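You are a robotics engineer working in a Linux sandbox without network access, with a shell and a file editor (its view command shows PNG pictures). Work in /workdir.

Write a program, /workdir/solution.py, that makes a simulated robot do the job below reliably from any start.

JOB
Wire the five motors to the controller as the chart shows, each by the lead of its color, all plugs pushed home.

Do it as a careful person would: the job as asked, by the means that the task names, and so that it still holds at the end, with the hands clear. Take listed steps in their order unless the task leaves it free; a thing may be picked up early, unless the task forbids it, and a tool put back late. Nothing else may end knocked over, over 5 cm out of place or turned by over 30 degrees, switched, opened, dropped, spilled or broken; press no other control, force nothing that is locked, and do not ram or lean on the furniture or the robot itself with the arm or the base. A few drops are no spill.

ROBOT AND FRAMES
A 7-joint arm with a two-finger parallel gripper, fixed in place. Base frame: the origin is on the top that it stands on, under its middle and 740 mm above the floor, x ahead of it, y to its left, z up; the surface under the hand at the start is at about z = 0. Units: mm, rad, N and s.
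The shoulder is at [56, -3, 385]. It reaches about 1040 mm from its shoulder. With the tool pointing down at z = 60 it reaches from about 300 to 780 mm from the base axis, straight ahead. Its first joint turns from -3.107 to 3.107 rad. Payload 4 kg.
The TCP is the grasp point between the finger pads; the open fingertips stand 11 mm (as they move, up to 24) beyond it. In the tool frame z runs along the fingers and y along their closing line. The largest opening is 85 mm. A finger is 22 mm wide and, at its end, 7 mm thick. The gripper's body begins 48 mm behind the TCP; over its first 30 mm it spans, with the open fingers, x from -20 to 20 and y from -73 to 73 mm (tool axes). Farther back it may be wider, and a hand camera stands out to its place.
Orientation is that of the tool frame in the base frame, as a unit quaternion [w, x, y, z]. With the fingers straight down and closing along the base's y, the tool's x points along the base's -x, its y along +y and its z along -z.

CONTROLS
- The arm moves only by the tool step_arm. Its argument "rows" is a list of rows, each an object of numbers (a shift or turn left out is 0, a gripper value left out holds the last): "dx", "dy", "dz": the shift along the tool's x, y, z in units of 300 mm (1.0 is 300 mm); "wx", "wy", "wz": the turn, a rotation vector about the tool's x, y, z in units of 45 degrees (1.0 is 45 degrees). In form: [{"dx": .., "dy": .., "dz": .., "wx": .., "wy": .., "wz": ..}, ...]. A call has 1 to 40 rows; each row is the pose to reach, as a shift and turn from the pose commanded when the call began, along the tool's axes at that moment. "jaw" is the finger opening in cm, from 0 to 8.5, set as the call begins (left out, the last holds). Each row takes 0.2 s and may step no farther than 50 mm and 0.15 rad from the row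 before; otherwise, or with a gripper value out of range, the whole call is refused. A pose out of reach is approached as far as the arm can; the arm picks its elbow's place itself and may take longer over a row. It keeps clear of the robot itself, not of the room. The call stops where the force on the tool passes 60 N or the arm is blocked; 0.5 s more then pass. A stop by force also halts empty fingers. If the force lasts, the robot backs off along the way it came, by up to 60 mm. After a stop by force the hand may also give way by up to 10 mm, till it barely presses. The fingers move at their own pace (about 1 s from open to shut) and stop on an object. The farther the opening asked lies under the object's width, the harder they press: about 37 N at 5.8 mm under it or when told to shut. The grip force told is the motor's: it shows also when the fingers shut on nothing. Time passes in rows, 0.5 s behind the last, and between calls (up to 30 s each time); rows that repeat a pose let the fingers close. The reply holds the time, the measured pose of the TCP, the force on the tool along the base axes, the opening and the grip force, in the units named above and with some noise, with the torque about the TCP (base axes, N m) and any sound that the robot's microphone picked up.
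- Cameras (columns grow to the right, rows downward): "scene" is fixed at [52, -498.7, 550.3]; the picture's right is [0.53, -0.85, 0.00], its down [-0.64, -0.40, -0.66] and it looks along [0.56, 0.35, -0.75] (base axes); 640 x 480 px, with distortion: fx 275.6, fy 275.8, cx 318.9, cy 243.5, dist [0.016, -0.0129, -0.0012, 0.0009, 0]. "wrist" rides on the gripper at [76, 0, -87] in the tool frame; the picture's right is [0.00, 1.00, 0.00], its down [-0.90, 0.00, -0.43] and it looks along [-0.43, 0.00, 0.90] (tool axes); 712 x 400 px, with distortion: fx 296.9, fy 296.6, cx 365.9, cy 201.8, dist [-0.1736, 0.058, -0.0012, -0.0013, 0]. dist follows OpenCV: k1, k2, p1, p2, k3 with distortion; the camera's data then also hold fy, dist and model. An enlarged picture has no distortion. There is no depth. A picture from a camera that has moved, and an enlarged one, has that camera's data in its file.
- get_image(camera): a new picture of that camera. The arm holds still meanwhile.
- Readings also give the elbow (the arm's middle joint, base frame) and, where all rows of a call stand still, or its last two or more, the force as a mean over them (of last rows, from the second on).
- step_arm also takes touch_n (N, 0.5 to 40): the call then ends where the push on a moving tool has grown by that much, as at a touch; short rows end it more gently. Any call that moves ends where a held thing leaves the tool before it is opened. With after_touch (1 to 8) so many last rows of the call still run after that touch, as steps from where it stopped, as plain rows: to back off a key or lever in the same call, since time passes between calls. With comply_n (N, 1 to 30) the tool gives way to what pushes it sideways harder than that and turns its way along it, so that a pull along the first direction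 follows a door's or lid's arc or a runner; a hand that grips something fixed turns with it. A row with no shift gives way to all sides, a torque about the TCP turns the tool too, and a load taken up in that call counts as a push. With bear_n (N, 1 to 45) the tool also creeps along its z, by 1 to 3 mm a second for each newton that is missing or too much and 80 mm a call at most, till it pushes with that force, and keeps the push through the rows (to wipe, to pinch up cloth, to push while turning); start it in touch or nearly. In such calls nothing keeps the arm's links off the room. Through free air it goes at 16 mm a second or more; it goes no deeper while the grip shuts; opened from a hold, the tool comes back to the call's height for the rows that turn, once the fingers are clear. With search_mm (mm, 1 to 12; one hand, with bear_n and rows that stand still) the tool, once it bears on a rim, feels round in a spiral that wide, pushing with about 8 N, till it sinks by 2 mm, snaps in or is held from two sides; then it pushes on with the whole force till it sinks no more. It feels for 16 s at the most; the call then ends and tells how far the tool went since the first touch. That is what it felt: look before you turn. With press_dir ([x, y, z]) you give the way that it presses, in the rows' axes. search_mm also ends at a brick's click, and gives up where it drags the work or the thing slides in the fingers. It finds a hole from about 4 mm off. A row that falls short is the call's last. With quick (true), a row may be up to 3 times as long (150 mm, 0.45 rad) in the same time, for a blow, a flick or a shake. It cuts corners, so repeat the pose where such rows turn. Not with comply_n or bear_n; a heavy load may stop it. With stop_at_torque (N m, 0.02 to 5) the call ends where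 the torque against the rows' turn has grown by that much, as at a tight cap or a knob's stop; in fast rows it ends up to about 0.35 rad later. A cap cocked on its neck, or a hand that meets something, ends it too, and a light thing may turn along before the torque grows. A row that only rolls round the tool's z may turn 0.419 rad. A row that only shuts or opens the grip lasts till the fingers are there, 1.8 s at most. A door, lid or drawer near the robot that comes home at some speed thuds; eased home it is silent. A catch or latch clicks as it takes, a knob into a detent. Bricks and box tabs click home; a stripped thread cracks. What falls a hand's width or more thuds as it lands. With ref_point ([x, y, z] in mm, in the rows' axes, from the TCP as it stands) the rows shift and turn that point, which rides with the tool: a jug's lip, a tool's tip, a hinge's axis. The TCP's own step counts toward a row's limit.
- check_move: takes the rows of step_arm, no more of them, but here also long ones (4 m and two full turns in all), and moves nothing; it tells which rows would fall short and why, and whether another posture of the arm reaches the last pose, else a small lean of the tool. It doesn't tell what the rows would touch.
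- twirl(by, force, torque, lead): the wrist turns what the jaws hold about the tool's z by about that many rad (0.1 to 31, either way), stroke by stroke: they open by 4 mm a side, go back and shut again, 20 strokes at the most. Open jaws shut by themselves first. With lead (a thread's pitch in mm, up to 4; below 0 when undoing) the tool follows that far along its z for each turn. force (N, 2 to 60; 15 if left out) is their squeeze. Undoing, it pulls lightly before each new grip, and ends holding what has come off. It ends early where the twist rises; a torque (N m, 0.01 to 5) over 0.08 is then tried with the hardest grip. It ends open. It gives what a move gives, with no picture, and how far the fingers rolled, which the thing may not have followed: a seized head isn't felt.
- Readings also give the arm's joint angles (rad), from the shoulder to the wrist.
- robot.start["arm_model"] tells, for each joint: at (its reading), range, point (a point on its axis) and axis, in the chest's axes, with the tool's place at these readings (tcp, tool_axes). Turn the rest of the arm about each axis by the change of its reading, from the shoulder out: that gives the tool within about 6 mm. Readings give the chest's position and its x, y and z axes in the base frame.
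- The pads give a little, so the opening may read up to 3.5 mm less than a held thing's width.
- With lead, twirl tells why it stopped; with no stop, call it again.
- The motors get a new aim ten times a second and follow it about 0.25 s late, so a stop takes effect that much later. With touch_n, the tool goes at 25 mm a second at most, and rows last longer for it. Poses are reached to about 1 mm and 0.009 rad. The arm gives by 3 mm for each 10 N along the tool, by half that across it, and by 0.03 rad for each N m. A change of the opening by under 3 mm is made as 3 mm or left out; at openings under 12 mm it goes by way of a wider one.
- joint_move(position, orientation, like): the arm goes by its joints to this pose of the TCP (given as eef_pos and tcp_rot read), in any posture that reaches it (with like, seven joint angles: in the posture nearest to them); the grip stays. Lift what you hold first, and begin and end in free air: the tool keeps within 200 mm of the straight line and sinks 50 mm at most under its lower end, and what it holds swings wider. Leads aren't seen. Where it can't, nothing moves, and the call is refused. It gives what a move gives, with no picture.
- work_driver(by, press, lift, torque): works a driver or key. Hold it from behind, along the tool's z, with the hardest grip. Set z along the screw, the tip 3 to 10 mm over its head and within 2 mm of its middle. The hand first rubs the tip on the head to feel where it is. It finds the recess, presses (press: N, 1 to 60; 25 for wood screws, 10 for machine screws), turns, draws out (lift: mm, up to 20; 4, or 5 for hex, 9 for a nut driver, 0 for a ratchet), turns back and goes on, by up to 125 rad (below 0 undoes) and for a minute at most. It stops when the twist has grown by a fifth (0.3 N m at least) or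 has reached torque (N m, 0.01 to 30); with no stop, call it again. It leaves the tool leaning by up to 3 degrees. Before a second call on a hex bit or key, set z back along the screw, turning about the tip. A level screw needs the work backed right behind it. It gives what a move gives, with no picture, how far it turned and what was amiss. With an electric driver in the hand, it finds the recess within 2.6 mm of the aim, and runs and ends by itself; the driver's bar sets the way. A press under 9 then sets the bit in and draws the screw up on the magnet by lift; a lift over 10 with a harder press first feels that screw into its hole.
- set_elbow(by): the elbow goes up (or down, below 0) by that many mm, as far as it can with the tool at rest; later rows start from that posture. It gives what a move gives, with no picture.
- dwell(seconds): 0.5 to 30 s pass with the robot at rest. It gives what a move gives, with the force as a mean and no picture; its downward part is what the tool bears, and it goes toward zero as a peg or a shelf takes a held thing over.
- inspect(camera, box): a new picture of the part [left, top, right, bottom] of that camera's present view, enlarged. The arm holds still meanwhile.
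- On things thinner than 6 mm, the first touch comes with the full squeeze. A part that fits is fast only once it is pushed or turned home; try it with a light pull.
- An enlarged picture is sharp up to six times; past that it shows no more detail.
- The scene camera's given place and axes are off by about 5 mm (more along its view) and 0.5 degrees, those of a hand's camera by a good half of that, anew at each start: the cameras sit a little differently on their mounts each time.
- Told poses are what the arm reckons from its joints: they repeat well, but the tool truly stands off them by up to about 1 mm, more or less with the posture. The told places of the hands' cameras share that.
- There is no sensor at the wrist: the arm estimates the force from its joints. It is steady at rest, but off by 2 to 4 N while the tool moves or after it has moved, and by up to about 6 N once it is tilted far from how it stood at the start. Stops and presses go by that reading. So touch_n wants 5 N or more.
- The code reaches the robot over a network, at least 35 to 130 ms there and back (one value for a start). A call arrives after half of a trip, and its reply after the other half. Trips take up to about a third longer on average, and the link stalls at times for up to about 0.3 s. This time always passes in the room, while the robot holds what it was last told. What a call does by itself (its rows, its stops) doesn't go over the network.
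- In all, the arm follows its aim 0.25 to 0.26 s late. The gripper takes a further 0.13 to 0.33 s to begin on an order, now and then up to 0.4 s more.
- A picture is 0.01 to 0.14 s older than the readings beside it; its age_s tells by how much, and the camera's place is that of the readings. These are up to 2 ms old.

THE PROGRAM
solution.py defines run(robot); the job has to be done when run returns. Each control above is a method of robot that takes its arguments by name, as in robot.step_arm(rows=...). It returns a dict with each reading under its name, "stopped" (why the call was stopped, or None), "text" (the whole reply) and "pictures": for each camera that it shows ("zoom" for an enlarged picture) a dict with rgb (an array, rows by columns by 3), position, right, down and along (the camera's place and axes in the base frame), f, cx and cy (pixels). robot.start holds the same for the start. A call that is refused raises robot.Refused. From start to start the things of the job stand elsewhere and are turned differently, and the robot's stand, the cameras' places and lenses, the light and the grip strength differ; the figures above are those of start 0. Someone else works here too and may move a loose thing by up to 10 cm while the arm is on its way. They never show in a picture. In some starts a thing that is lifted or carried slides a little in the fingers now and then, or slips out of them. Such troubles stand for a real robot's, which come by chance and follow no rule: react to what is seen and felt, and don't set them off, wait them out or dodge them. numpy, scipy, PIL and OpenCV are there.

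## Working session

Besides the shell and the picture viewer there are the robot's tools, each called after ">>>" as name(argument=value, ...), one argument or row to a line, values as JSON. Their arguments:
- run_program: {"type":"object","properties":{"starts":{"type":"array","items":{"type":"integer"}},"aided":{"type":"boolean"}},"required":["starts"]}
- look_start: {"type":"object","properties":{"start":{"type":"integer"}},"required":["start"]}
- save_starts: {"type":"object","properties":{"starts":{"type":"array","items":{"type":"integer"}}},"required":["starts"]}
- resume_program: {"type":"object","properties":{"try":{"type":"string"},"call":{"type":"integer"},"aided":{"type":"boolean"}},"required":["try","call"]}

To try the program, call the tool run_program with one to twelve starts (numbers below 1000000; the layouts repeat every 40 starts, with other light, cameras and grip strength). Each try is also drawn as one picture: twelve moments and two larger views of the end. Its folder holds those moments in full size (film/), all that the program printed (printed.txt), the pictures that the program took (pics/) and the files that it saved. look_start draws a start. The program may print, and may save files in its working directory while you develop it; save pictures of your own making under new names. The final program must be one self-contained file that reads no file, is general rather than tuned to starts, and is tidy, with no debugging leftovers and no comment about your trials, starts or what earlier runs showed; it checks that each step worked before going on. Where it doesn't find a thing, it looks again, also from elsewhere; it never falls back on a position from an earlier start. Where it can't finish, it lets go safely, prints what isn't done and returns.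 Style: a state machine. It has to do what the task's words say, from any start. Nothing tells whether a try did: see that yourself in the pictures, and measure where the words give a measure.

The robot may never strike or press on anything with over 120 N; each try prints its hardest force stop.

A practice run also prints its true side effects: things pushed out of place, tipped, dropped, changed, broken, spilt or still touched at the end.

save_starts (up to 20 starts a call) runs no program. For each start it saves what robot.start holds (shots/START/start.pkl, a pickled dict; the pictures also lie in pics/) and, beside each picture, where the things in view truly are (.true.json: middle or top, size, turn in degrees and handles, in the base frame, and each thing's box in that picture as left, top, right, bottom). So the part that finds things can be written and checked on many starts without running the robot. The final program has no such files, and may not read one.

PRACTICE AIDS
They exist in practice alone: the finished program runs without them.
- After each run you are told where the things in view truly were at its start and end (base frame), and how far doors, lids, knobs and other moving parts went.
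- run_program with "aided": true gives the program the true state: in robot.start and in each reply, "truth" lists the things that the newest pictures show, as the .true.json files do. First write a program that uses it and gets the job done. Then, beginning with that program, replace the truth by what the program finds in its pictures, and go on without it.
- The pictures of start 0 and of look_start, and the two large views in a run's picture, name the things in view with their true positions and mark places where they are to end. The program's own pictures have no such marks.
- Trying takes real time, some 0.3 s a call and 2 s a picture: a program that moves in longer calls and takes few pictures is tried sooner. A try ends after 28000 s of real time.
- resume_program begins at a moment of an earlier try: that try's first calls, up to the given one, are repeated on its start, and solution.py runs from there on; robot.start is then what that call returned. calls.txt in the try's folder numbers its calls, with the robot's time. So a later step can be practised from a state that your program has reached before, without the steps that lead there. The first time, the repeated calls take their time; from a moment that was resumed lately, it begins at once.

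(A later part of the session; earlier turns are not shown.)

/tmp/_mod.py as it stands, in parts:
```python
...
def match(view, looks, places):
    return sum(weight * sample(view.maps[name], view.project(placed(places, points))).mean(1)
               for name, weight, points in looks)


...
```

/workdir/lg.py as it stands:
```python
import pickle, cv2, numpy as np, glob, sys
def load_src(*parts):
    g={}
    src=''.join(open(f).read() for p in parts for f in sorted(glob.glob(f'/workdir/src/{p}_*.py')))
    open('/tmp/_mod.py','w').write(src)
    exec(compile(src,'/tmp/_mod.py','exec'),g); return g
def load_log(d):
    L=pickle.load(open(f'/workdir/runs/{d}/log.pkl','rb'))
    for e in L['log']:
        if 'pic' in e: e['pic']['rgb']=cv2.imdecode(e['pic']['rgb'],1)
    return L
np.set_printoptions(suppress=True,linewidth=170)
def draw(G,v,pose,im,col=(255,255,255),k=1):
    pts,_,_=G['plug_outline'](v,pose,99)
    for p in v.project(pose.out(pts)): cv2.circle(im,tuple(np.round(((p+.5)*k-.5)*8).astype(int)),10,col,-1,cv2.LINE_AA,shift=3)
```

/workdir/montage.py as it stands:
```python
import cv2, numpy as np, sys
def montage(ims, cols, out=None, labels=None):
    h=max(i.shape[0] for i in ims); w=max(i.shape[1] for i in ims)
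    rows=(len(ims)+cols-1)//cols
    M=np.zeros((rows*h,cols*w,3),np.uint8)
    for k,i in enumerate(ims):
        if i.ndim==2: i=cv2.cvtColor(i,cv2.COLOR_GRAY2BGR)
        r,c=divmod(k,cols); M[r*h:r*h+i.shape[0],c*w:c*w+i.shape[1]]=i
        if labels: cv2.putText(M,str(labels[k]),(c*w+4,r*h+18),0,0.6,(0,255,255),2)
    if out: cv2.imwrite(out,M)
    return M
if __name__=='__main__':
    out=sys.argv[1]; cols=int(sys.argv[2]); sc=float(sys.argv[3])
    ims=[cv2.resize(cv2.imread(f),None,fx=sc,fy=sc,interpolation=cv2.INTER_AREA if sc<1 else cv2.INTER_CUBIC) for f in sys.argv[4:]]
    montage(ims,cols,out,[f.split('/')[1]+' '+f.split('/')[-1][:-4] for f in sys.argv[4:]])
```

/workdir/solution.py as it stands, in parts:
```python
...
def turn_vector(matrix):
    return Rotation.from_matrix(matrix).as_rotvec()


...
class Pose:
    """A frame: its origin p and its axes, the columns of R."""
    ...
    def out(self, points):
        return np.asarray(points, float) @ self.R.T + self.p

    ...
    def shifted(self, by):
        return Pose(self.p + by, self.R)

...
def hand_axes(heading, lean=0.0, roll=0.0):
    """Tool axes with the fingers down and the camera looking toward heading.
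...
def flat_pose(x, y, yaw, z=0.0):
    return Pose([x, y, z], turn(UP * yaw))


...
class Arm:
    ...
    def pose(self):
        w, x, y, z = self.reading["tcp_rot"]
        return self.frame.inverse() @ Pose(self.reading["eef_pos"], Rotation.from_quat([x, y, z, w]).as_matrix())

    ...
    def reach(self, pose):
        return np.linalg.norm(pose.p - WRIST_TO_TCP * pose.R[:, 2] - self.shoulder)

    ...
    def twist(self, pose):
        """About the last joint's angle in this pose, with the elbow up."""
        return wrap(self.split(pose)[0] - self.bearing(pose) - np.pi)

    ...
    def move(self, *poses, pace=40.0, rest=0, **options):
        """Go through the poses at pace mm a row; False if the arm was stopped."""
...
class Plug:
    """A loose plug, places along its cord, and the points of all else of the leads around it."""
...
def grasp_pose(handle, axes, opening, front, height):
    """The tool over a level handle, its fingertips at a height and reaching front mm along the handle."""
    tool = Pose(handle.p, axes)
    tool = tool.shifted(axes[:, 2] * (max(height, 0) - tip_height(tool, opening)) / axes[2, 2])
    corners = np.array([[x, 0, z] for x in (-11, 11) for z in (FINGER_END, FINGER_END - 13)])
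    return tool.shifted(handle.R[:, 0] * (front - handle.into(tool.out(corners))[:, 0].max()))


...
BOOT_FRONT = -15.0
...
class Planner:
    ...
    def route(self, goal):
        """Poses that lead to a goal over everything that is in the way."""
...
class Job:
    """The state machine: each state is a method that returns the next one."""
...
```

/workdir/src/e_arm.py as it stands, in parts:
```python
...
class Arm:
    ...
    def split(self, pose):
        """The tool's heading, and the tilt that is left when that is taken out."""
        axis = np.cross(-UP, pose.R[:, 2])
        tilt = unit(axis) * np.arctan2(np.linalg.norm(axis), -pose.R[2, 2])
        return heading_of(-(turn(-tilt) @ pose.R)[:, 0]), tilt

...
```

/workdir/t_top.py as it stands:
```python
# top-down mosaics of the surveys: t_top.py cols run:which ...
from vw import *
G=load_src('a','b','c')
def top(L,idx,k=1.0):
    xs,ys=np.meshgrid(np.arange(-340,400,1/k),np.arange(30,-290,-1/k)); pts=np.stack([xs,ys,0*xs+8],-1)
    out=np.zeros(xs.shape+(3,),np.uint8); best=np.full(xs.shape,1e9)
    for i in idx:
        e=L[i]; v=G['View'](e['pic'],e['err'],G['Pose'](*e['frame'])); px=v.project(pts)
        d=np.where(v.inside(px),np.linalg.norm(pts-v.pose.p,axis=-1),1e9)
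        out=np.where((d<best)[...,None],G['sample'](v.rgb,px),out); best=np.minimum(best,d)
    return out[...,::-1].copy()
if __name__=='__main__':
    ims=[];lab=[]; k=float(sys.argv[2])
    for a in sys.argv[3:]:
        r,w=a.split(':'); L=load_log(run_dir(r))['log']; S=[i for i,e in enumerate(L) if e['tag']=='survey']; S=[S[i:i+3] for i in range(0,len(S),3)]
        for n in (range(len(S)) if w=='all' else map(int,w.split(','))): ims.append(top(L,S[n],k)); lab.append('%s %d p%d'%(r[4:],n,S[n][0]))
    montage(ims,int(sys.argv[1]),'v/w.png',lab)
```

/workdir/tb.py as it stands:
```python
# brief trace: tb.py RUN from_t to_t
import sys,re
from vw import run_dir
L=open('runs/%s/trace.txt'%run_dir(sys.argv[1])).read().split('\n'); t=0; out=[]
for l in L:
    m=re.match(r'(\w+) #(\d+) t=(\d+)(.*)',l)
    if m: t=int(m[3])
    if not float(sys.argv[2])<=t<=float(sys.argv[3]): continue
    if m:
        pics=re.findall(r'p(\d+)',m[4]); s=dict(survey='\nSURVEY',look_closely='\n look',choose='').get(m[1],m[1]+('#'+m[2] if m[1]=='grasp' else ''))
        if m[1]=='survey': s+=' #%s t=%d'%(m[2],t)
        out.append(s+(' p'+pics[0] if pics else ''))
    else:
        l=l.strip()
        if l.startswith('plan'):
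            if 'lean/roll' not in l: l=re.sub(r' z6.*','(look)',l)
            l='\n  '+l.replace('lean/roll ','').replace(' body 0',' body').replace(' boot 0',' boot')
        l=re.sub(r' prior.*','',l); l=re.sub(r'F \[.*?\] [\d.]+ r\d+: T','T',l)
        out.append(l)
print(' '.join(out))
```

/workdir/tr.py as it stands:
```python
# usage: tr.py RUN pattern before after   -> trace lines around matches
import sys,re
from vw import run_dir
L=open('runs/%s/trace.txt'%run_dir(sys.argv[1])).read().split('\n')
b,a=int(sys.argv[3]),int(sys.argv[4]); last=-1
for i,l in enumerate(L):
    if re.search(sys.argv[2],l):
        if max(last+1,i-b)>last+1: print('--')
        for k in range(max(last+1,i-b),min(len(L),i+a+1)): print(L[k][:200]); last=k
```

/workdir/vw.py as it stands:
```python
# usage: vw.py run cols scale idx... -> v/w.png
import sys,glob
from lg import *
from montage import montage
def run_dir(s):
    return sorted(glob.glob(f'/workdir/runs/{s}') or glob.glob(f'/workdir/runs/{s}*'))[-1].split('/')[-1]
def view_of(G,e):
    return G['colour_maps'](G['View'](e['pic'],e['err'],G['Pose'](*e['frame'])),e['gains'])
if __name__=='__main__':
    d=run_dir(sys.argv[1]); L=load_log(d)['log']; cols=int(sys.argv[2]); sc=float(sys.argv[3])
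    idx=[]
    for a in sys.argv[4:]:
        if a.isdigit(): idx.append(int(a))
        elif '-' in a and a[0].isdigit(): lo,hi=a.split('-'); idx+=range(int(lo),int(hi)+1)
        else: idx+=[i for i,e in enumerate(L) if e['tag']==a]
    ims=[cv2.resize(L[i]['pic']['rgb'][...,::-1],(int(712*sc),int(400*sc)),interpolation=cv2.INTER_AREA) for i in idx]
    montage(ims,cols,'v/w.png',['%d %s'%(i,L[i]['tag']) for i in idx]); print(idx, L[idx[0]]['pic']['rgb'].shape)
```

View /workdir/v/w.png

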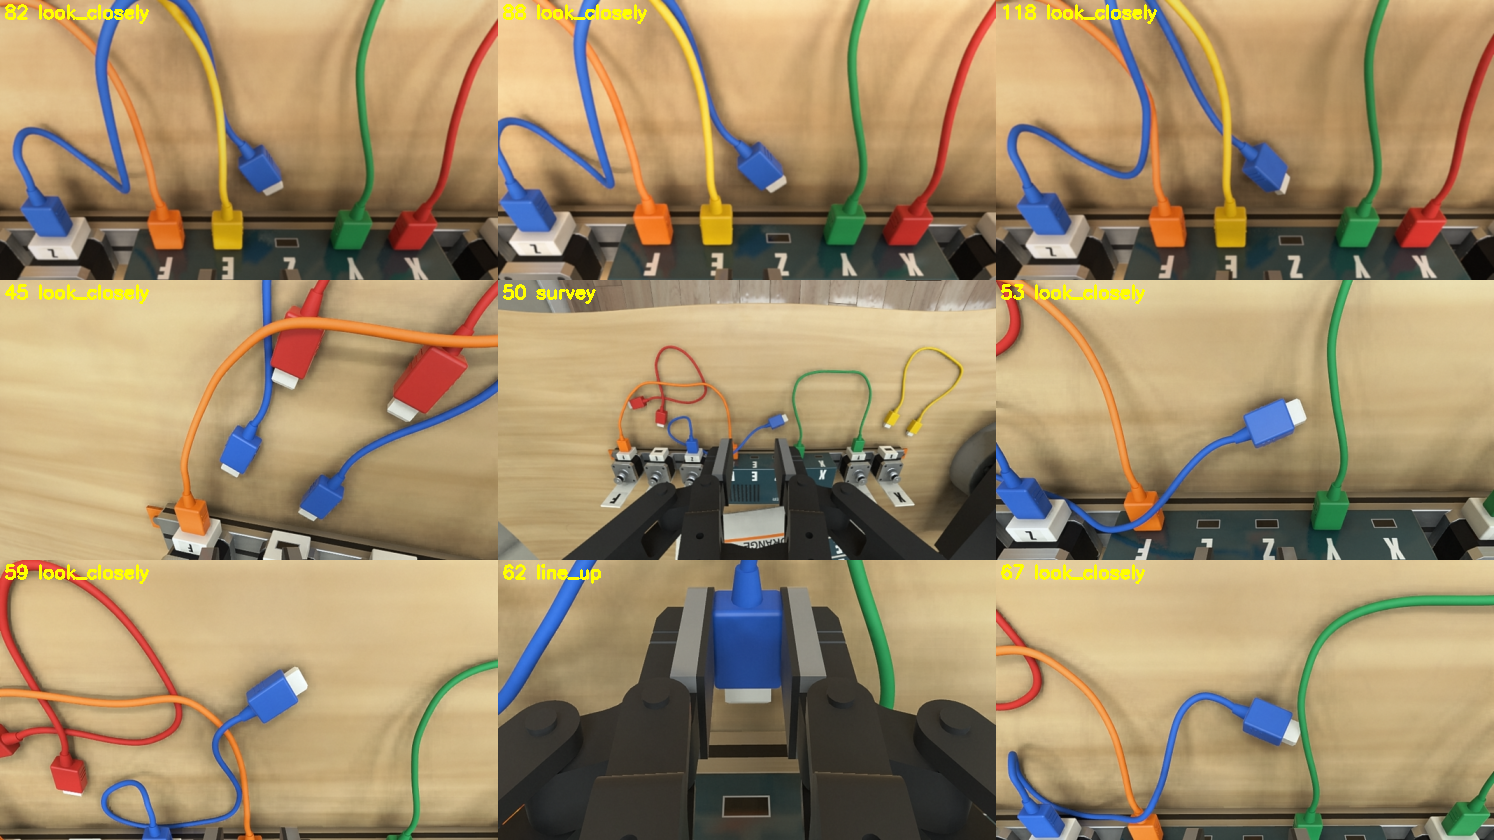

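```bash
cd /workdir && cat > t_st.py <<'E'
# laying statistics and failed steps: t_st.py PREFIX...
import sys,re,glob,numpy as np
X=[-76,-38,0,38,76,-210,-145,145,210,275]
rows=[]
for pre in sys.argv[1:]:
  for d in sorted(glob.glob(f'runs/{pre}*')):
    L=open(d+'/trace.txt').read().split('\n'); plan=None; pend=None; wired=[]
    for i,l in enumerate(L):
        m=re.match(r'\s+plan (\w)\[(\S+) (\S+)\](\S+) z(\S+) p(\S+) r(\S+) cov(\S+) sock (\S+) (\w+)',l)
        if m:
            plan=(m,l)
            if pend and m[1]==pend[0] and L[i-2].strip().startswith('close'):
                c,s,side,lay,hd,w=pend; pend=None
                mir=lambda a:(a if side>0 else 180-a)
                rows.append((round((mir(hd)+180)%360-180),lay,d[5:],c,s,w,side*(float(m[2])-X[s]),float(m[3]),mir(float(m[4]))%360,m[5],m[6],m[7],m[8],m[9],m[10]))
        if l.startswith('push') and 'snap' in L[i+1]:
            m,pl=plan; s=int(m[9]); k=re.search(r'lay \[(\S+) (\S+)\] (\S+)',pl); wired.append(s)
            if k:
                side=np.sign(X[s]-X[(s+5)%10]); pend=(m[1],s,side,(int(side*(float(k[1])-X[s])),int(k[2])),float(k[3]),''.join(str(q) for q in sorted(wired) if q<5 and q+5 in wired))
for r in sorted(rows,key=lambda r:(r[0],r[1])): print('hd%4d %s %-12s %s%d wired %-4s -> (%4.0f %4.0f) %3.0f z%s p%s r%s cov%s -> %s %s'%r)
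E
python t_st.py 017 018; for r in 4 10 12 13; do echo == $r; python tr.py 018_start$r '^lay_down' 3 0 | grep -v "^carry\|^--" | cut -c1-120; done
```

```text
hd -41 (-130, -120) 017_start6   b2 wired 0134 -> (-161  -73) 134 z7 p-3 r-1 cov0 -> 7 body
hd -41 (-130, -120) 018_start10  b2 wired 0134 -> (-142  -88) 135 z6 p0 r0 cov0 -> 7 body
hd -41 (-130, -120) 018_start11  b2 wired 0134 -> (-161  -76) 135 z7 p-3 r-2 cov0 -> 7 body
hd -41 (-130, -120) 018_start12  r5 wired 1    -> (-207  -86) 157 z12 p-16 r22 cov4 -> 0 body
hd -41 (-130, -120) 018_start12  y3 wired 014  -> (-161  -75) 136 z6 p0 r0 cov0 -> 8 boot
hd -41 (-130, -120) 018_start12  b2 wired 0134 -> (-161  -85) 141 z7 p-3 r0 cov0 -> 7 body
hd -41 (-130, -120) 018_start13  o4 wired 01   -> (-160  -74) 141 z6 p0 r0 cov0 -> 9 boot
hd -41 (-130, -120) 018_start13  y3 wired 014  -> (-159  -72) 134 z7 p-2 r-2 cov0 -> 8 body
hd -41 (-130, -120) 018_start13  b2 wired 0134 -> (-155  -96) 143 z6 p0 r0 cov0 -> 7 body
hd -41 (-130, -120) 018_start2   r5 wired 1    -> (-200  -95) 144 z11 p-9 r21 cov67 -> None boot
hd -41 (-130, -120) 018_start2   b2 wired 013  -> (-154  -85) 134 z7 p-5 r-2 cov0 -> 7 body
hd -41 (-130, -120) 018_start24  b2 wired 0134 -> (-178  -57) 133 z6 p0 r0 cov0 -> 7 body
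hd -41 (-130, -120) 018_start3   b2 wired 0134 -> (-206 -115) 158 z6 p0 r0 cov86 -> None cord
hd -41 (-130, -120) 018_start4   o4 wired 0    -> (-158  -76) 141 z6 p0 r0 cov4 -> None body
hd -41 (-130, -120) 018_start4   y3 wired 0124 -> (-157  -69) 121 z6 p0 r0 cov0 -> 8 boot
hd -41 (-130, -120) 018_start5   r5 wired 1    -> (-205  -79) 152 z11 p-14 r16 cov3 -> 0 body
hd -41 (-130, -120) 018_start8   r5 wired 1    -> (-207  -81) 155 z14 p-18 r23 cov3 -> 0 body
hd -41 (-130, -120) 018_start8   y3 wired 014  -> (-160  -69) 133 z8 p-3 r0 cov0 -> 8 body
hd -41 (-130, -120) 018_start8   b2 wired 0134 -> (-161  -76) 137 z6 p0 r0 cov0 -> 7 body
hd -41 (-130, -120) 018_start9   r5 wired 1    -> (-205  -75) 148 z12 p-14 r13 cov4 -> 0 body
hd -41 (-130, -120) 018_start9   o4 wired 01   -> (-155  -77) 140 z6 p0 r0 cov1 -> 9 boot
hd -41 (-130, -120) 018_start9   b2 wired 0134 -> (-154  -73) 134 z6 p0 r0 cov0 -> 7 body
hd -40 (-130, -120) 017_start1   r0 wired 134  -> (-115  -77) 122 z6 p0 r0 cov0 -> None body
hd -40 (-130, -120) 018_start3   r0 wired 1    -> (-124  -56) 102 z6 p0 r0 cov0 -> 5 body
hd -40 (-130, -120) 018_start5   b7 wired 0134 -> (-127  -37) 123 z6 p0 r0 cov28 -> None cord
hd -40 (-130, -120) 018_start7   b7 wired 14   -> (-145  -58) 200 z12 p-10 r-43 cov0 -> None boot
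hd -10 (-170, -120) 018_start7   o4 wired      -> (-196 -101) 155 z6 p0 r0 cov2 -> 9 boot
hd -10 (-170, -120) 018_start8   o4 wired 01   -> (-144  -67) 133 z6 p0 r0 cov0 -> 9 boot
hd  -9 (-170, -120) 018_start11  g1 wired      -> (-183  -99) 154 z6 p0 r0 cov0 -> 6 body
hd  -9 (-170, -120) 018_start11  r0 wired 1    -> (-182  -93) 152 z6 p0 r0 cov2 -> 5 body
hd  -9 (-170, -120) 018_start2   o9 wired 0123 -> (-182 -119) 199 z13 p-11 r-46 cov0 -> None boot
hd  -9 (-170, -120) 018_start4   r0 wired      -> (-187  -88) 149 z6 p0 r0 cov4 -> 5 body
hd  20 (-200, -149) 017_start0   r0 wired 1234 -> (-167 -142) 133 z8 p-4 r9 cov10 -> 5 body
hd  20 (-200, -149) 017_start1   o9 wired      -> (-203 -161) 160 z6 p0 r0 cov0 -> 4 body
hd  20 (-200, -149) 017_start1   y8 wired 14   -> (-185 -153) 170 z6 p0 r0 cov0 -> 3 body
hd  20 (-200, -149) 017_start24  o9 wired 01   -> (-191 -147) 171 z6 p0 r0 cov0 -> 4 body
hd  20 (-200, -149) 017_start6   y8 wired 014  -> (-190 -141) 167 z6 p0 r0 cov0 -> 3 body
hd  20 (-200, -149) 018_start11  y8 wired 01   -> (-158 -143) 156 z6 p0 r0 cov1 -> 3 body
hd  20 (-200, -149) 018_start2   y8 wired 01   -> (-177 -128) 153 z6 p0 r0 cov40 -> None body
hd  20 (-200, -149) 018_start24  o9 wired 01   -> (-191 -148) 171 z6 p0 r0 cov0 -> 4 body
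hd  20 (-200, -149) 018_start3   y8 wired 014  -> (-192 -142) 163 z6 p0 r0 cov0 -> 3 body
hd  20 (-200, -149) 018_start5   y8 wired 014  -> (-187 -142) 167 z6 p0 r0 cov0 -> 3 body
hd  20 (-200, -149) 018_start9   y8 wired 014  -> (-177 -148) 161 z6 p0 r0 cov0 -> 3 body
hd  20 (-130, -110) 018_start10  r0 wired 1    -> (-180 -136) 162 z10 p0 r-2 cov2 -> None boot
hd  21 (-200, -149) 017_start0   b2 wired 14   -> (-181 -146) 173 z6 p0 r0 cov0 -> 7 body
hd  21 (-200, -149) 017_start24  r5 wired 1    -> (-215 -159) 179 z8 p2 r4 cov0 -> 0 body
hd  21 (-200, -149) 018_start10  y3 wired 01   -> (-287 -132) 180 z11 p-6 r21 cov0 -> 8 body
hd  21 (-200, -149) 018_start10  o4 wired 013  -> ( -42 -177) 187 z6 p0 r0 cov0 -> None body
hd  21 (-200, -149) 018_start24  r5 wired 1    -> (-220 -160) 181 z11 p4 r4 cov0 -> 0 body
hd  21 (-200, -149) 018_start4   g6 wired 04   -> (-203 -134) 165 z6 p0 r0 cov0 -> 1 body
hd  42 (-160, -105) 017_start0   o9 wired      -> (-210 -144) 165 z10 p2 r0 cov0 -> 4 body
hd  42 (-160, -105) 017_start0   y8 wired 124  -> (-186 -145) 164 z6 p0 r0 cov0 -> 3 boot
hd  42 (-160, -105) 017_start1   b7 wired 0134 -> (-232 -109) 166 z10 p-5 r-87 cov1 -> None boot
hd  42 (-160, -105) 017_start6   r0 wired 14   -> (-185 -141) 170 z6 p0 r0 cov0 -> 5 body
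hd  43 (-160, -105) 017_start6   o4 wired      -> (-182 -163) 170 z6 p0 r0 cov0 -> 9 boot
hd  43 (-160, -105) 018_start11  o4 wired 013  -> (-189 -149) 173 z6 p0 r0 cov0 -> 9 boot
== 4
    #137 [229.3 -81.0 25.6] F [-2 2 1] 26.8 r13: T
    jaw 18.0
lift #138 t=280
lay_down #139 t=284
lift #258 t=526 p75
line_up #263 t=557 p76
lay_down #265 t=558
== 10
grasp #113 t=202
    jaw 5.5
lift #118 t=214
lay_down #119 t=217
lift #241 t=446 p67
line_up #248 t=483 p68
lay_down #250 t=485
    #308 [116.1 -175.4 24.1] F [-1 -0 -1] 26.8 r13: T
    jaw 18.1
lift #309 t=606
lay_down #310 t=609
== 12
    jaw 18.8
lift #120 t=215 p36
    held [-5.1 0.2 20.6][3.2 -2.6 -0.6] 0.89 18.8 prior [-5.8 0.0 19.5][-0.0 -0.0 -0.0]
lay_down #122 t=219
grasp #341 t=593
    jaw 1.2
lift #346 t=605
lay_down #347 t=608
== 13
line_up #92 t=172 p29
    held [-4.6 -0.1 19.3][-0.1 -3.1 -0.2] 0.93 18.0 prior [-4.9 0.1 19.1][-0.0 0.3 -0.0]
lay_down #94 t=174
    jaw 18.0
lift #116 t=216 p36
    held [-4.6 0.1 20.2][0.1 -2.2 0.1] 0.93 18.0 prior [-4.0 0.0 18.9][0.0 -0.0 -0.0]
lay_down #118 t=219
    jaw 18.0
lift #196 t=354 p59
    held [-3.8 -0.5 17.7][-0.3 0.1 -0.1] 0.93 18.0 prior [-3.8 0.0 17.1][-0.0 2.1 -0.0]
lay_down #198 t=357
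```

```bash
cd /workdir && python tb.py 018_start2 0 600 | grep -v "^ look" | cut -c1-150 | grep "SURVEY\|grasp" ; python t_top.py 4 0.55 018_start2:all | tail -1
```

```text
SURVEY #15 t=24 p6 r[172 -39]68 r[117 -20]70 g[-134 -67]60 g[-81 -95]60 b[278 -29]72 b[335 -47]70 y[-250 -87]84 y[-189 -96]84 o[-3 -41]102 o[53 -24]10
  plan g[-81 -95]60 z6 p0 r0 cov0 sock 1 body cost 15.7 [9 0] tip -0 snag 0.0 reach 399 grasp#27 #31 [-84.5 -100.6 25.1] T jaw 18.0 lift p12 held [-4.
SURVEY #43 t=74 p14 r[173 -39]68 r[117 -20]70 g[-124 -61]108 b[278 -29]72 b[335 -47]70 y[-189 -96]87 y[-250 -87]84 o[-2 -41]102 o[53 -23]101  
  plan g[-125 -60]108 z6 p0 r0 cov0 sock 6 body cost 0.0 [-0 0] tip 0 snag 0.0 reach 362 grasp#55 #59 [-123.3 -64.0 23.6] T jaw 18.0 lift p20 held [-4
SURVEY #71 t=122 p22 r[173 -40]68 r[117 -18]69 b[278 -29]72 b[336 -47]71 y[-188 -96]86 y[-250 -87]84 o[-3 -42]102 o[54 -24]101  
  plan r[117 -19]69 z6 p0 r0 cov0 sock 5 body cost 17.9 [17 -0] tip 0 snag 0.0 reach 572 lay [-80 -120] -139 grasp#83 #87 [112.8 -28.0 25.9] T jaw 18.
SURVEY #102 t=201 p30 r[-11 -95]34 b[278 -28]72 b[335 -47]71 y[-188 -96]86 y[-250 -87]84 o[-11 -61]159 o[17 -54]118  
  plan r[-10 -95]36 z11 p-9 r21 cov67 sock None boot cost 6.6 [28 14] tip 4 snag 0.4 reach 452 grasp#114 jaw 2.9 lift lay_down rest [-70 -70 9] hd 55 
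SURVEY #125 t=247 p36 r[-64 -73]50 b[278 -28]72 b[335 -46]71 y[-188 -96]86 y[-250 -87]84 o[-11 -61]160 o[17 -54]118  
  plan r[-64 -72]49 z6 p0 r0 cov0 sock 0 body cost 0.2 [9 0] tip 0 snag 0.0 reach 397 grasp#137 #141 [-68.1 -77.2 25.0] T jaw 18.0 lift p42 held [-4.7
SURVEY #153 t=298 p44 b[278 -28]72 b[335 -46]71 y[-188 -96]86 y[-250 -87]83 o[-11 -60]160 o[17 -54]118  
  plan y[-188 -95]86 z6 p0 r0 cov1 sock 8 body cost 17.2 [-0 0] tip 0 snag 0.0 reach 308 lay [10 -149] 20 grasp#171 #175 [-189.3 -98.0 24.0] T jaw 18.
SURVEY #189 t=377 p55 b[278 -28]72 b[335 -47]71 y[34 -128]152 o[-11 -61]163 o[17 -55]125  
  plan y[33 -128]153 z6 p0 r0 cov40 sock None body cost 6.5 [-28 -14] tip 0 snag 0.0 reach 372 grasp#201 #205 [26.8 -131.6 29.6] T jaw 19.1 lift lay_d
SURVEY #212 t=422 p61 b[278 -28]72 b[335 -47]71 y[8 -116]158 o[-10 -63]166 o[18 -55]124  
  plan y[8 -116]158 z6 p0 r0 cov9 sock 3 body cost 1.3 [17 0] tip 0 snag 0.5 reach 602 grasp#224 jaw 18.0 lift p67 held [-4.1 1.5 22.5][-0.3 16.1 0.2]
SURVEY #241 t=475 p69 b[278 -28]72 b[335 -47]71 o[-9 -64]172 o[15 -51]131  
  plan b[278 -28]72 z6 p0 r0 cov4 sock 2 body cost 22.1 [17 -0] tip 0 snag 0.5 reach 717 lay [130 -120] -139 grasp#253 #257 [273.6 -36.5 25.6] T jaw 1
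SURVEY #272 t=552 p77 b[154 -85]46 o[15 -50]131 o[-3 -65]177  
  plan b[154 -85]46 z7 p-5 r-2 cov0 sock 7 body cost 0.4 [-6 -0] tip 1 snag 0.0 reach 654 grasp#284 jaw 18.0 lift p83 held [-4.6 -0.9 19.8][0.5 -0.3 0
SURVEY #300 t=600 p85 o[14 -48]135 o[3 -65]-176
```

View /workdir/v/w.png

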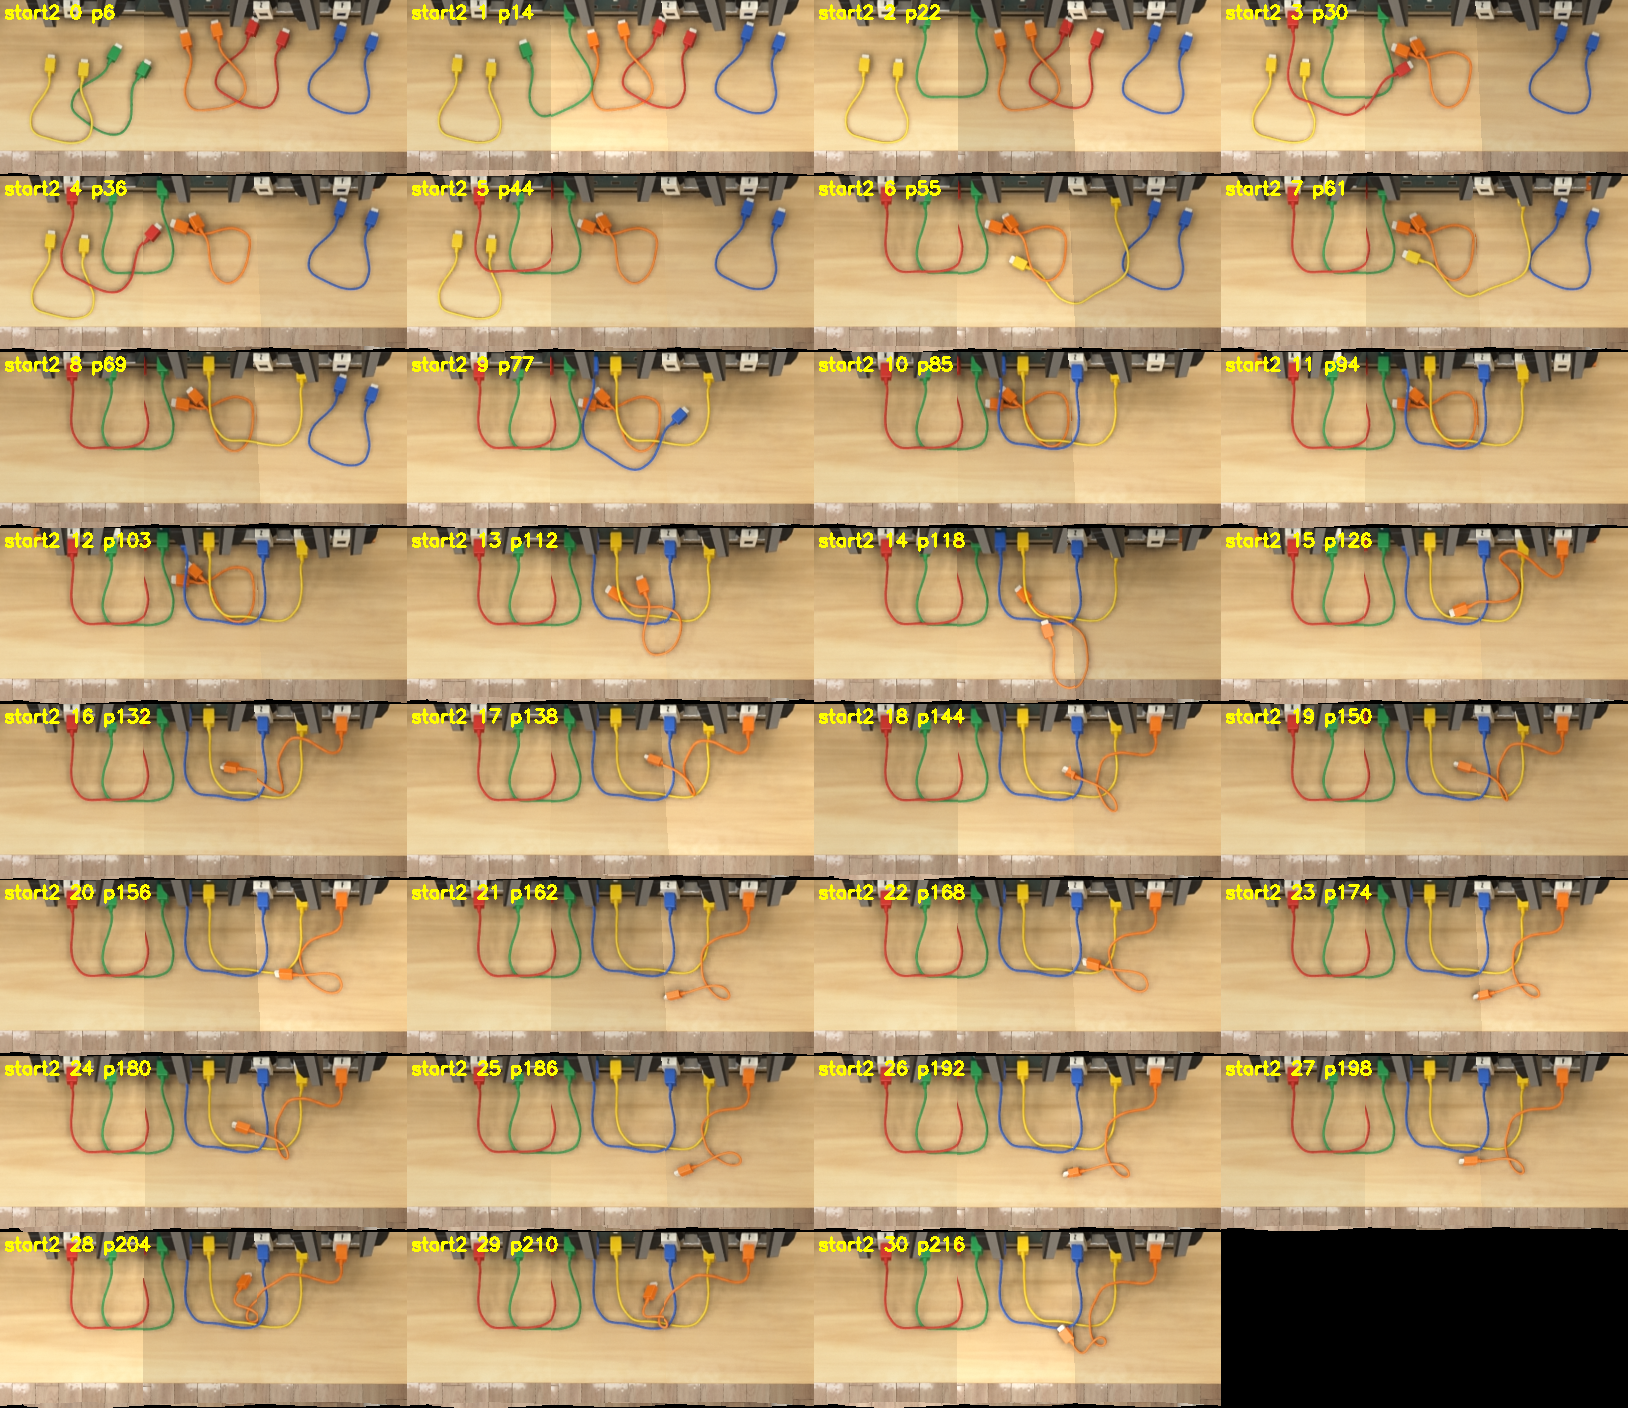

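```bash
cd /workdir && python tr.py 018_start8 '^check_seat' 5 1 | head -12; python tr.py 018_start13 '^press_home' 2 6; python tr.py 018_start24 '^press_home' 2 6; grep -h "gap" runs/018_*/trace.txt | awk '{print $3}' | sort -n | awk '{printf "%s ",$1}' | fold -w 200; echo; python tb.py 018_start24 0 9999 | grep "boot cost"| cut -c1-260;  python tb.py 018_start9 0 9999 | grep "y.*boot cost" | cut -c1-260;  python tb.py 018_start4 0 9999 | grep "b\[.*boot cost"| cut -c1-260;  python tb.py 018_start10 0 9999 | grep "o\[.*boot cost"| cut -c1-260
```

```text
--
line_up #123 t=222 p37
    held [-4.9 0.3 21.0][4.7 -0.5 -1.0] 0.79 18.8 prior [-4.6 1.0 20.7][2.5 0.9 -0.8]
    socket [0.1 -0.0 -0.0]
push #125 t=224
    press 22N/-10.1 21N/-10.1 28N/-8.7 28N/-8.4 27N/-7.7 30N/-8.0 31N/-5.0 0N/-5.0 jaw 18.0
check_seat #136 t=240 p38 p39
    gap 0 None
    gap 0 None
check_seat #140 t=243 p40
    gap 1 0.5
check_seat #142 t=245 p41
--
check_seat #388 t=726 p110
    gap 9 2.9
press_home #390 t=728
    press 6N/-3.6 17N/-3.6 28N/-3.6 2N/-3.3 STOP stopped in row 2: the arm was blocked (hand on something out 2N/-3.7 jaw 10.0
check_seat #402 t=744 p111
    gap 9 3.0
check_seat #404 t=746 p112
    gap 4 1.7
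check_seat #406 t=748 p113
--
check_seat #390 t=682 p109
    gap 6 2.8
press_home #392 t=684
    press 10N/-1.9 21N/-2.1 28N/-2.0 29N/-1.9 31N/-1.9 29N/-1.9 -0N/-1.8 STOP stopped in row 5: the arm was blocked; the commanded pose is 2N/-2.1 jaw 8.0
check_seat #407 t=705 p110
    gap 6 2.3
check_seat #409 t=706 p111
    gap 5 2.6
press_home #411 t=708
    press 12N/-2.5 21N/-2.3 29N/-2.4 32N/-2.3 33N/-2.2 29N/-2.1 -1N/-2.4 STOP stopped in row 4: the arm was blocked (hand on something out 0N/-2.6 jaw 9.6
check_seat #426 t=728 p112
    gap 5 2.6
leave #428 t=729
-0.7 -0.7 -0.5 -0.4 -0.3 -0.2 -0.2 -0.2 -0.2 -0.2 -0.0 0.0 None None 0.1 0.1 0.1 0.2 0.2 0.3 0.3 0.3 0.3 0.3 0.3 0.3 0.4 0.4 0.4 0.4 0.4 0.4 0.5 0.5 0.5 0.5 0.5 0.5 0.5 0.5 0.5 0.5 0.5 0.5 0.5 0.5 0.6
 0.6 0.6 0.6 0.6 0.6 0.6 0.6 0.7 0.7 0.7 0.7 0.7 0.7 0.7 0.8 0.8 0.8 0.8 0.8 0.9 0.9 0.9 1.0 1.0 1.0 1.1 1.1 1.1 1.1 1.2 1.2 1.2 1.3 1.4 1.5 1.6 1.7 1.7 1.7 1.9 2.0 2.0 2.2 2.2 2.3 2.5 2.6 2.6 2.8 2.9
 3.0 
  plan b[337 -40]106 z6 p1 r0 cov0 sock 2 boot cost 16.8 [-0 -9] tip -0 snag 0.0 reach 714 lay [130 -120] -139 
  plan b[337 -40]106 z6 p1 r0 cov0 sock 2 boot cost 16.8 [-0 -9] tip -0 snag 0.0 reach 714 lay [130 -120] -139 grasp#266 jaw 17.9 
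  plan b[336 -40]105 z6 p0 r0 cov0 sock 2 boot cost 19.8 [-0 -9] tip -0 snag 0.0 reach 714 lay [130 -120] -139 
  plan b[336 -40]105 z6 p0 r0 cov0 sock 2 boot cost 19.8 [-0 -9] tip -0 snag 0.0 reach 714 lay [130 -120] -139 grasp#281 jaw 17.9 
  plan y[-172 -25]91 z6 p0 r0 cov0 sock 8 boot cost 17.0 [0 -9] tip -0 snag 0.0 reach 293 lay [10 -149] 20 grasp#213 #217 [-175.3 -50.5 26.1] T jaw 13.2 
  plan y[-232 -28]93 z6 p0 r0 cov1 sock None boot cost 22.4 [-41 14] tip 0 snag 0.1 reach 379 grasp#251 #256 [-233.8 -66.0 27.4] T jaw 2.8 lift lay_down rest [-115 -85 6] hd 89 
  plan y[-112 -85]85 z6 p0 r0 cov0 sock 8 boot cost 16.9 [-0 -5] tip -0 snag 0.0 reach 384 lay [10 -149] 20 grasp#276 #280 [-115.8 -110.7 25.1] T jaw 7.6 lift p87 carry line_up p88 socket [-0.1 -0.0 -0.0] push press 11N/-6.8 20N/-6.7 25N/-0.1 snap 4N/0.0 jaw 7
  plan b[271 -148]97 z6 p-1 r1 cov0 sock 2 boot cost 17.0 [0 -13] tip 0 snag 0.0 reach 722 lay [130 -120] -139 
  plan b[271 -147]98 z6 p0 r0 cov0 sock 2 boot cost 17.0 [-0 -13] tip 0 snag 0.0 reach 723 lay [130 -120] -139 grasp#252 #256 [271.4 -173.5 26.1] T jaw 7.7 lift p75 carry line_up p76 lay_down rest [5 -70 6] hd 89 
  plan o[15 -81]102 z6 p-1 r1 cov0 sock 9 boot cost 18.0 [-0 -5] tip -0 snag 0.0 reach 481 lay [145 -120] -40 
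  plan o[15 -81]102 z6 p0 r0 cov0 sock 9 boot cost 18.0 [0 -5] tip -0 snag 0.0 reach 481 lay [145 -120] -40 grasp#235 #239 [19.3 -106.6 25.2] T jaw 7.6 lift p67 carry line_up p68 lay_down rest [170 -70 6] hd 89 
  plan o[122 -71]-157 z6 p-3 r-1 cov0 sock 9 boot cost 15.6 [0 -9] tip 0 snag 0.0 reach 645 
  plan o[171 -71]37 z6 p0 r0 cov0 sock 9 boot cost 1.7 [-0 -5] tip -0 snag 0.0 reach 605 grasp#327 jaw 7.6 lift p92 carry line_up p93 socket [0.1 0.2 0.2] push press 7N/-6.5 17N/-1.9 snap -1N/-2.0 jaw 7.6 
```

```bash
cd /workdir && cat > vv.py <<'E'
# usage: vv.py cols scale RUN:i,j ... -> v/w.png
import sys
from vw import *
cols=int(sys.argv[1]); sc=float(sys.argv[2]); ims=[]; lab=[]
for a in sys.argv[3:]:
    r,idx=a.split(':'); L=load_log(run_dir(r))['log']
    for i in map(int,idx.split(',')):
        ims.append(cv2.resize(L[i]['pic']['rgb'][...,::-1],(int(712*sc),int(400*sc)),interpolation=cv2.INTER_AREA)); lab.append('%s %d %s'%(r[4:],i,L[i]['tag']))
montage(ims,cols,'v/w.png',lab)
E
python vv.py 4 0.55 018_start4:75,76 018_start10:67,68 018_start8:34,36,37 018_start12:34,36 018_start24:76,82 018_start9:64; python tb.py 018_start8 195 230 | cut -c1-330; python tb.py 018_start12 190 220| cut -c1-330; sed -n 262,270p runs/018_start24/calls.txt | cut -c1-250
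```

```text
 
  plan r[-3 -81]25 z14 p-18 r23 cov3 sock 0 body cost 1.9 [-19 0] tip 8 snag 0.0 reach 568 grasp#115 jaw 19.1 lift p36 held [-4.6 1.0 20.7][2.5 0.9 -0.8] 0.68 19.1 carry line_up p37 held [-4.9 0.3 21.0][4.7 -0.5 -1.0] 0.79 18.8 socket [0.1 -0.0 -0.0] push press 22N/-10.1 21N/-10.1 28N/-8.7 28N/-8.4 27N/-7.7 30N/-8.0 31N/-5.0 0N/
 
  plan r[-4 -84]19 z6 p-5 r4 cov0 sock 0 body cost 1.0 [11 -0] tip 0 snag 0.1 reach 484 
 look p33 close 0.98 [-3.4 -85.6 12.1]  
  plan r[-3 -86]23 z12 p-16 r22 cov4 sock 0 body cost 1.8 [-16 0] tip 6 snag 0.0 reach 603 grasp#115 jaw 18.8 lift p36 held [-5.1 0.2 20.6][3.2 -2.6 -0.6] 0.89 18.8 lay_down rest [-70 -70 6] hd 55
262 470.0 s inspect
263 471.6 s step_arm
264 472.6 s step_arm
265 474.6 s step_arm
266 474.6 s inspect
267 476.9 s step_arm
268 477.9 s step_arm
269 479.6 s step_arm
270 480.5 s step_arm
```

View /workdir/v/w.png

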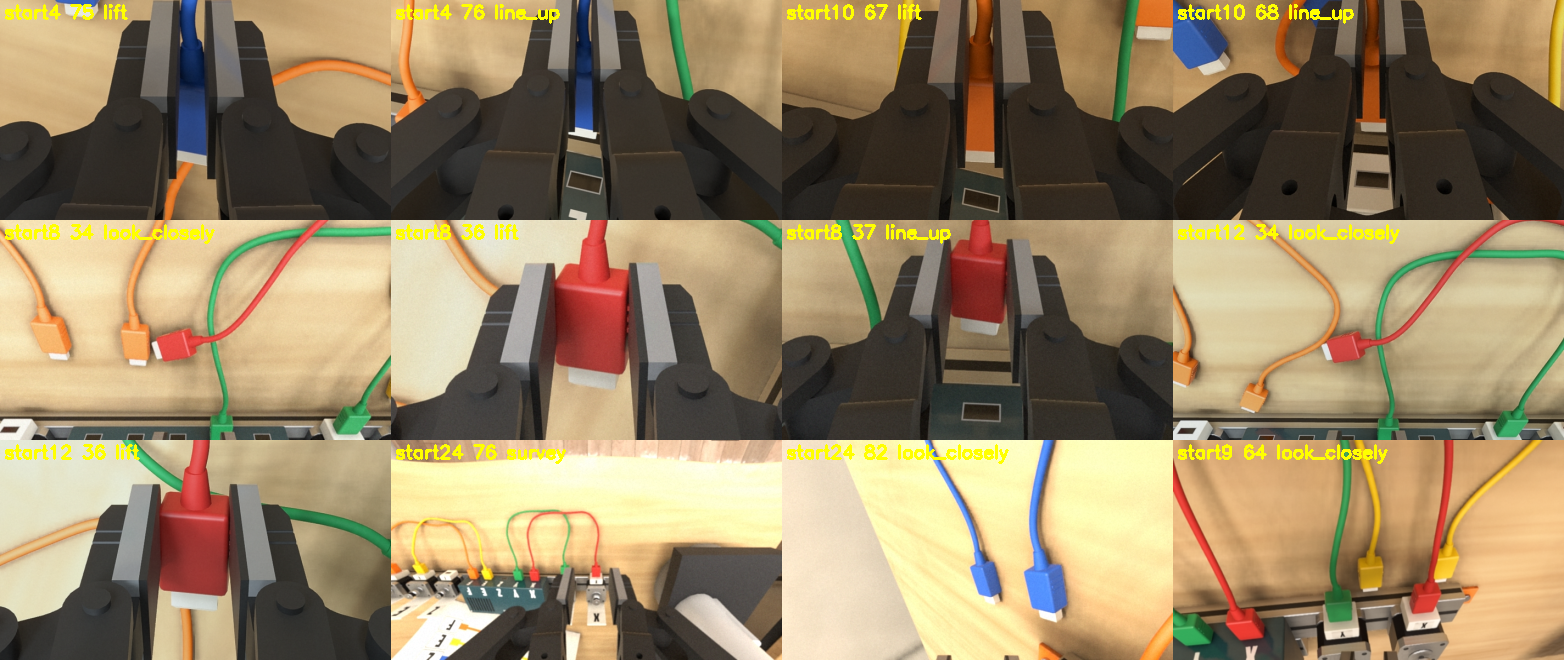

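```bash
cd /workdir && cat > mkx.py <<'E'
# mkx.py RUN pic_index body.py -> solution.py with the job's state restored from the log
import sys,glob
from vw import *
e=load_log(run_dir(sys.argv[1]))['log'][int(sys.argv[2])]
src=''.join(open(f).read() for f in sorted(glob.glob('src/[a-z]_*.py')))
head=f'''
def restore(robot):
    st=robot.start
    st.setdefault("pictures",{{}})
    if "wrist" not in st["pictures"]: st["pictures"]["wrist"]=robot.get_image(camera="wrist")["pictures"]["wrist"]
    if "arm_model" not in st: st["arm_model"]=dict(point=np.zeros((7,3)))
    if "eef_pos" not in st or True:
        r=robot.dwell(seconds=0.5); pics=robot.get_image(camera="wrist")["pictures"]; am=st["arm_model"]; st.update(r); st["pictures"]=pics; st["arm_model"]=am
    job=Job(robot); arm=job.arm
    arm.frame=Pose({e['frame'][0].tolist()},{e['frame'][1].tolist()}); arm.camera_error=np.array({e['err'].tolist()}); arm.gains=np.array({e['gains'].tolist()})
    arm.shoulder_in_base=arm.frame.out({e['shoulder'].tolist()})
    job.seated.update({ {int(k):v for k,v in e['seated'].items()} })
    job.wiring.update({{colour: (row, 5 + row) for row, colour in enumerate(("red", "green", "blue", "yellow", "orange"))}})
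    return job
def V(a,n=0): return '['+' '.join(('%.'+str(n)+'f')%x for x in np.ravel(a))+']'
'''
open('solution.py','w').write(src+head+open(sys.argv[3]).read())
E
cat > x7.py <<'E'
def run(robot):
    job=restore(robot); arm=job.arm
    plug=Plug('blue',flat_pose(337,-40,np.radians(106),6))
    tool=grasp_pose(plug.plan_view,hand_axes(plug.heading,0,-0.16),14,BOOT_FRONT,0)
    for roll in (-0.16,0.16):
        tool=grasp_pose(plug.plan_view,hand_axes(plug.heading,0,roll),14,BOOT_FRONT,0)
        goal=tool.shifted(-60*tool.R[:,2]); print(roll,arm.reach(goal),arm.twist(goal))
        if arm.reach(goal)<728:
            arm.move(*job.planner.route(goal),rest=1); print(V(arm.pose.p-goal.p,1),V(turn_vector(arm.pose.R.T@goal.R),2),arm.reading['text'])
E
python mkx.py 018_start24 82 x7.py
```

```text
(no output)
```

>>> resume_program(
  try="018_start24",
  call=266,
)

```text
start 24: the program ran to its end; ended at 477 s after 4 calls; force stops 0; side effects: none; picture: runs/019_start24/film.png
truly, at the start (base frame, mm): red motor lead middle [652.0, -210.0, 3.0]; red plug middle [578.0, -152.0, 6.0], turned 34.0 degrees; red plug middle [628.0, -119.0, 6.0], turned 34.0 degrees; green motor lead middle [400.0, -221.0, 5.0]; green plug middle [344.0, -157.0, 6.0], turned 23.0 degrees; green plug middle [381.0, -126.0, 6.0], turned 28.0 degrees; blue motor lead middle [861.0, -153.0, 3.0]; blue plug middle [806.0, -76.0, 6.0], turned 17.0 degrees; blue plug middle [864.0, -59.0, 6.0], turned 17.0 degrees; yellow motor lead middle [209.0, -202.0, 3.0]; yellow plug middle [147.0, -132.0, 6.0], turned 23.0 degrees; yellow plug middle [202.0, -108.0, 6.0], turned 23.0 degrees; orange motor lead middle [437.0, -209.0, 3.0]; orange plug middle [453.0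, -104.0, 6.0], turned -26.0 degrees; orange plug middle [513.0, -159.0, 6.0], turned -32.0 degrees
truly, at the end (base frame, mm): red motor lead middle [329.0, -139.0, 17.0]; red plug middle [260.0, -59.0, 34.0], turned 1.0 degrees; red plug middle [394.0, -48.0, 34.0], turned 0.0 degrees; green motor lead middle [381.0, -141.0, 16.0]; green plug middle [325.0, -59.0, 34.0], turned 1.0 degrees; green plug middle [432.0, -48.0, 34.0], turned 0.0 degrees; blue motor lead middle [861.0, -153.0, 3.0]; blue plug middle [806.0, -76.0, 6.0], turned 17.0 degrees; blue plug middle [864.0, -59.0, 6.0], turned 17.0 degrees; yellow motor lead middle [592.0, -136.0, 17.0]; yellow plug middle [508.0, -48.0, 35.0], turned 0.0 degrees; yellow plug middle [680.0, -59.0, 35.0], turned -1.0 degrees; orange motor lead middle [645.0, -132.0, 14.0]; orange plug middle [546.0, -48.0, 34.0], turned 1.0 degrees; orange plug middle [745.0, -59.0, 34.0], turned -1.0 degrees; wiring chart middle [534.0, 216.0, 133.0], turned -18.0 degrees
-0.16 703.8355237456432 -1.1282126095106517
[-2.5 12.4 5.9] [-0.01 0.03 -0.08] time_s: 477.3
eef_pos: [798.8, -93.2, 91.1]
tcp_rot: [-0.08, 0.771, -0.631, 0.038]
ft_force: [-0.2, 0.0, 0.9]
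torque: [-0.13, -0.2, 0.13]
grip_width: 26.9
grasp_force: 0.0
joint angles: [-3.067, -1.56, -1.478, 0.609, -1.787, 1.532, -0.843]
elbow: [479.0, 43.1, 382.9]
out of reach, approached as far as the arm can: row 4 (row 4: joint 1 at its end (1 is at the shoulder); short by 14.0 mm and 0.087 rad)
joints allow a turn about the tool's z of: [2.094, -3.84]
chest position: [-0.0, -0.1, 384.7]
chest axes: [[1.0, 0.0, 0.0], [0.0, 1.0, 0.0], [0.0, 0.0, 1.0]]
0.16 817.7658503815278 -1.1932882337462722
```

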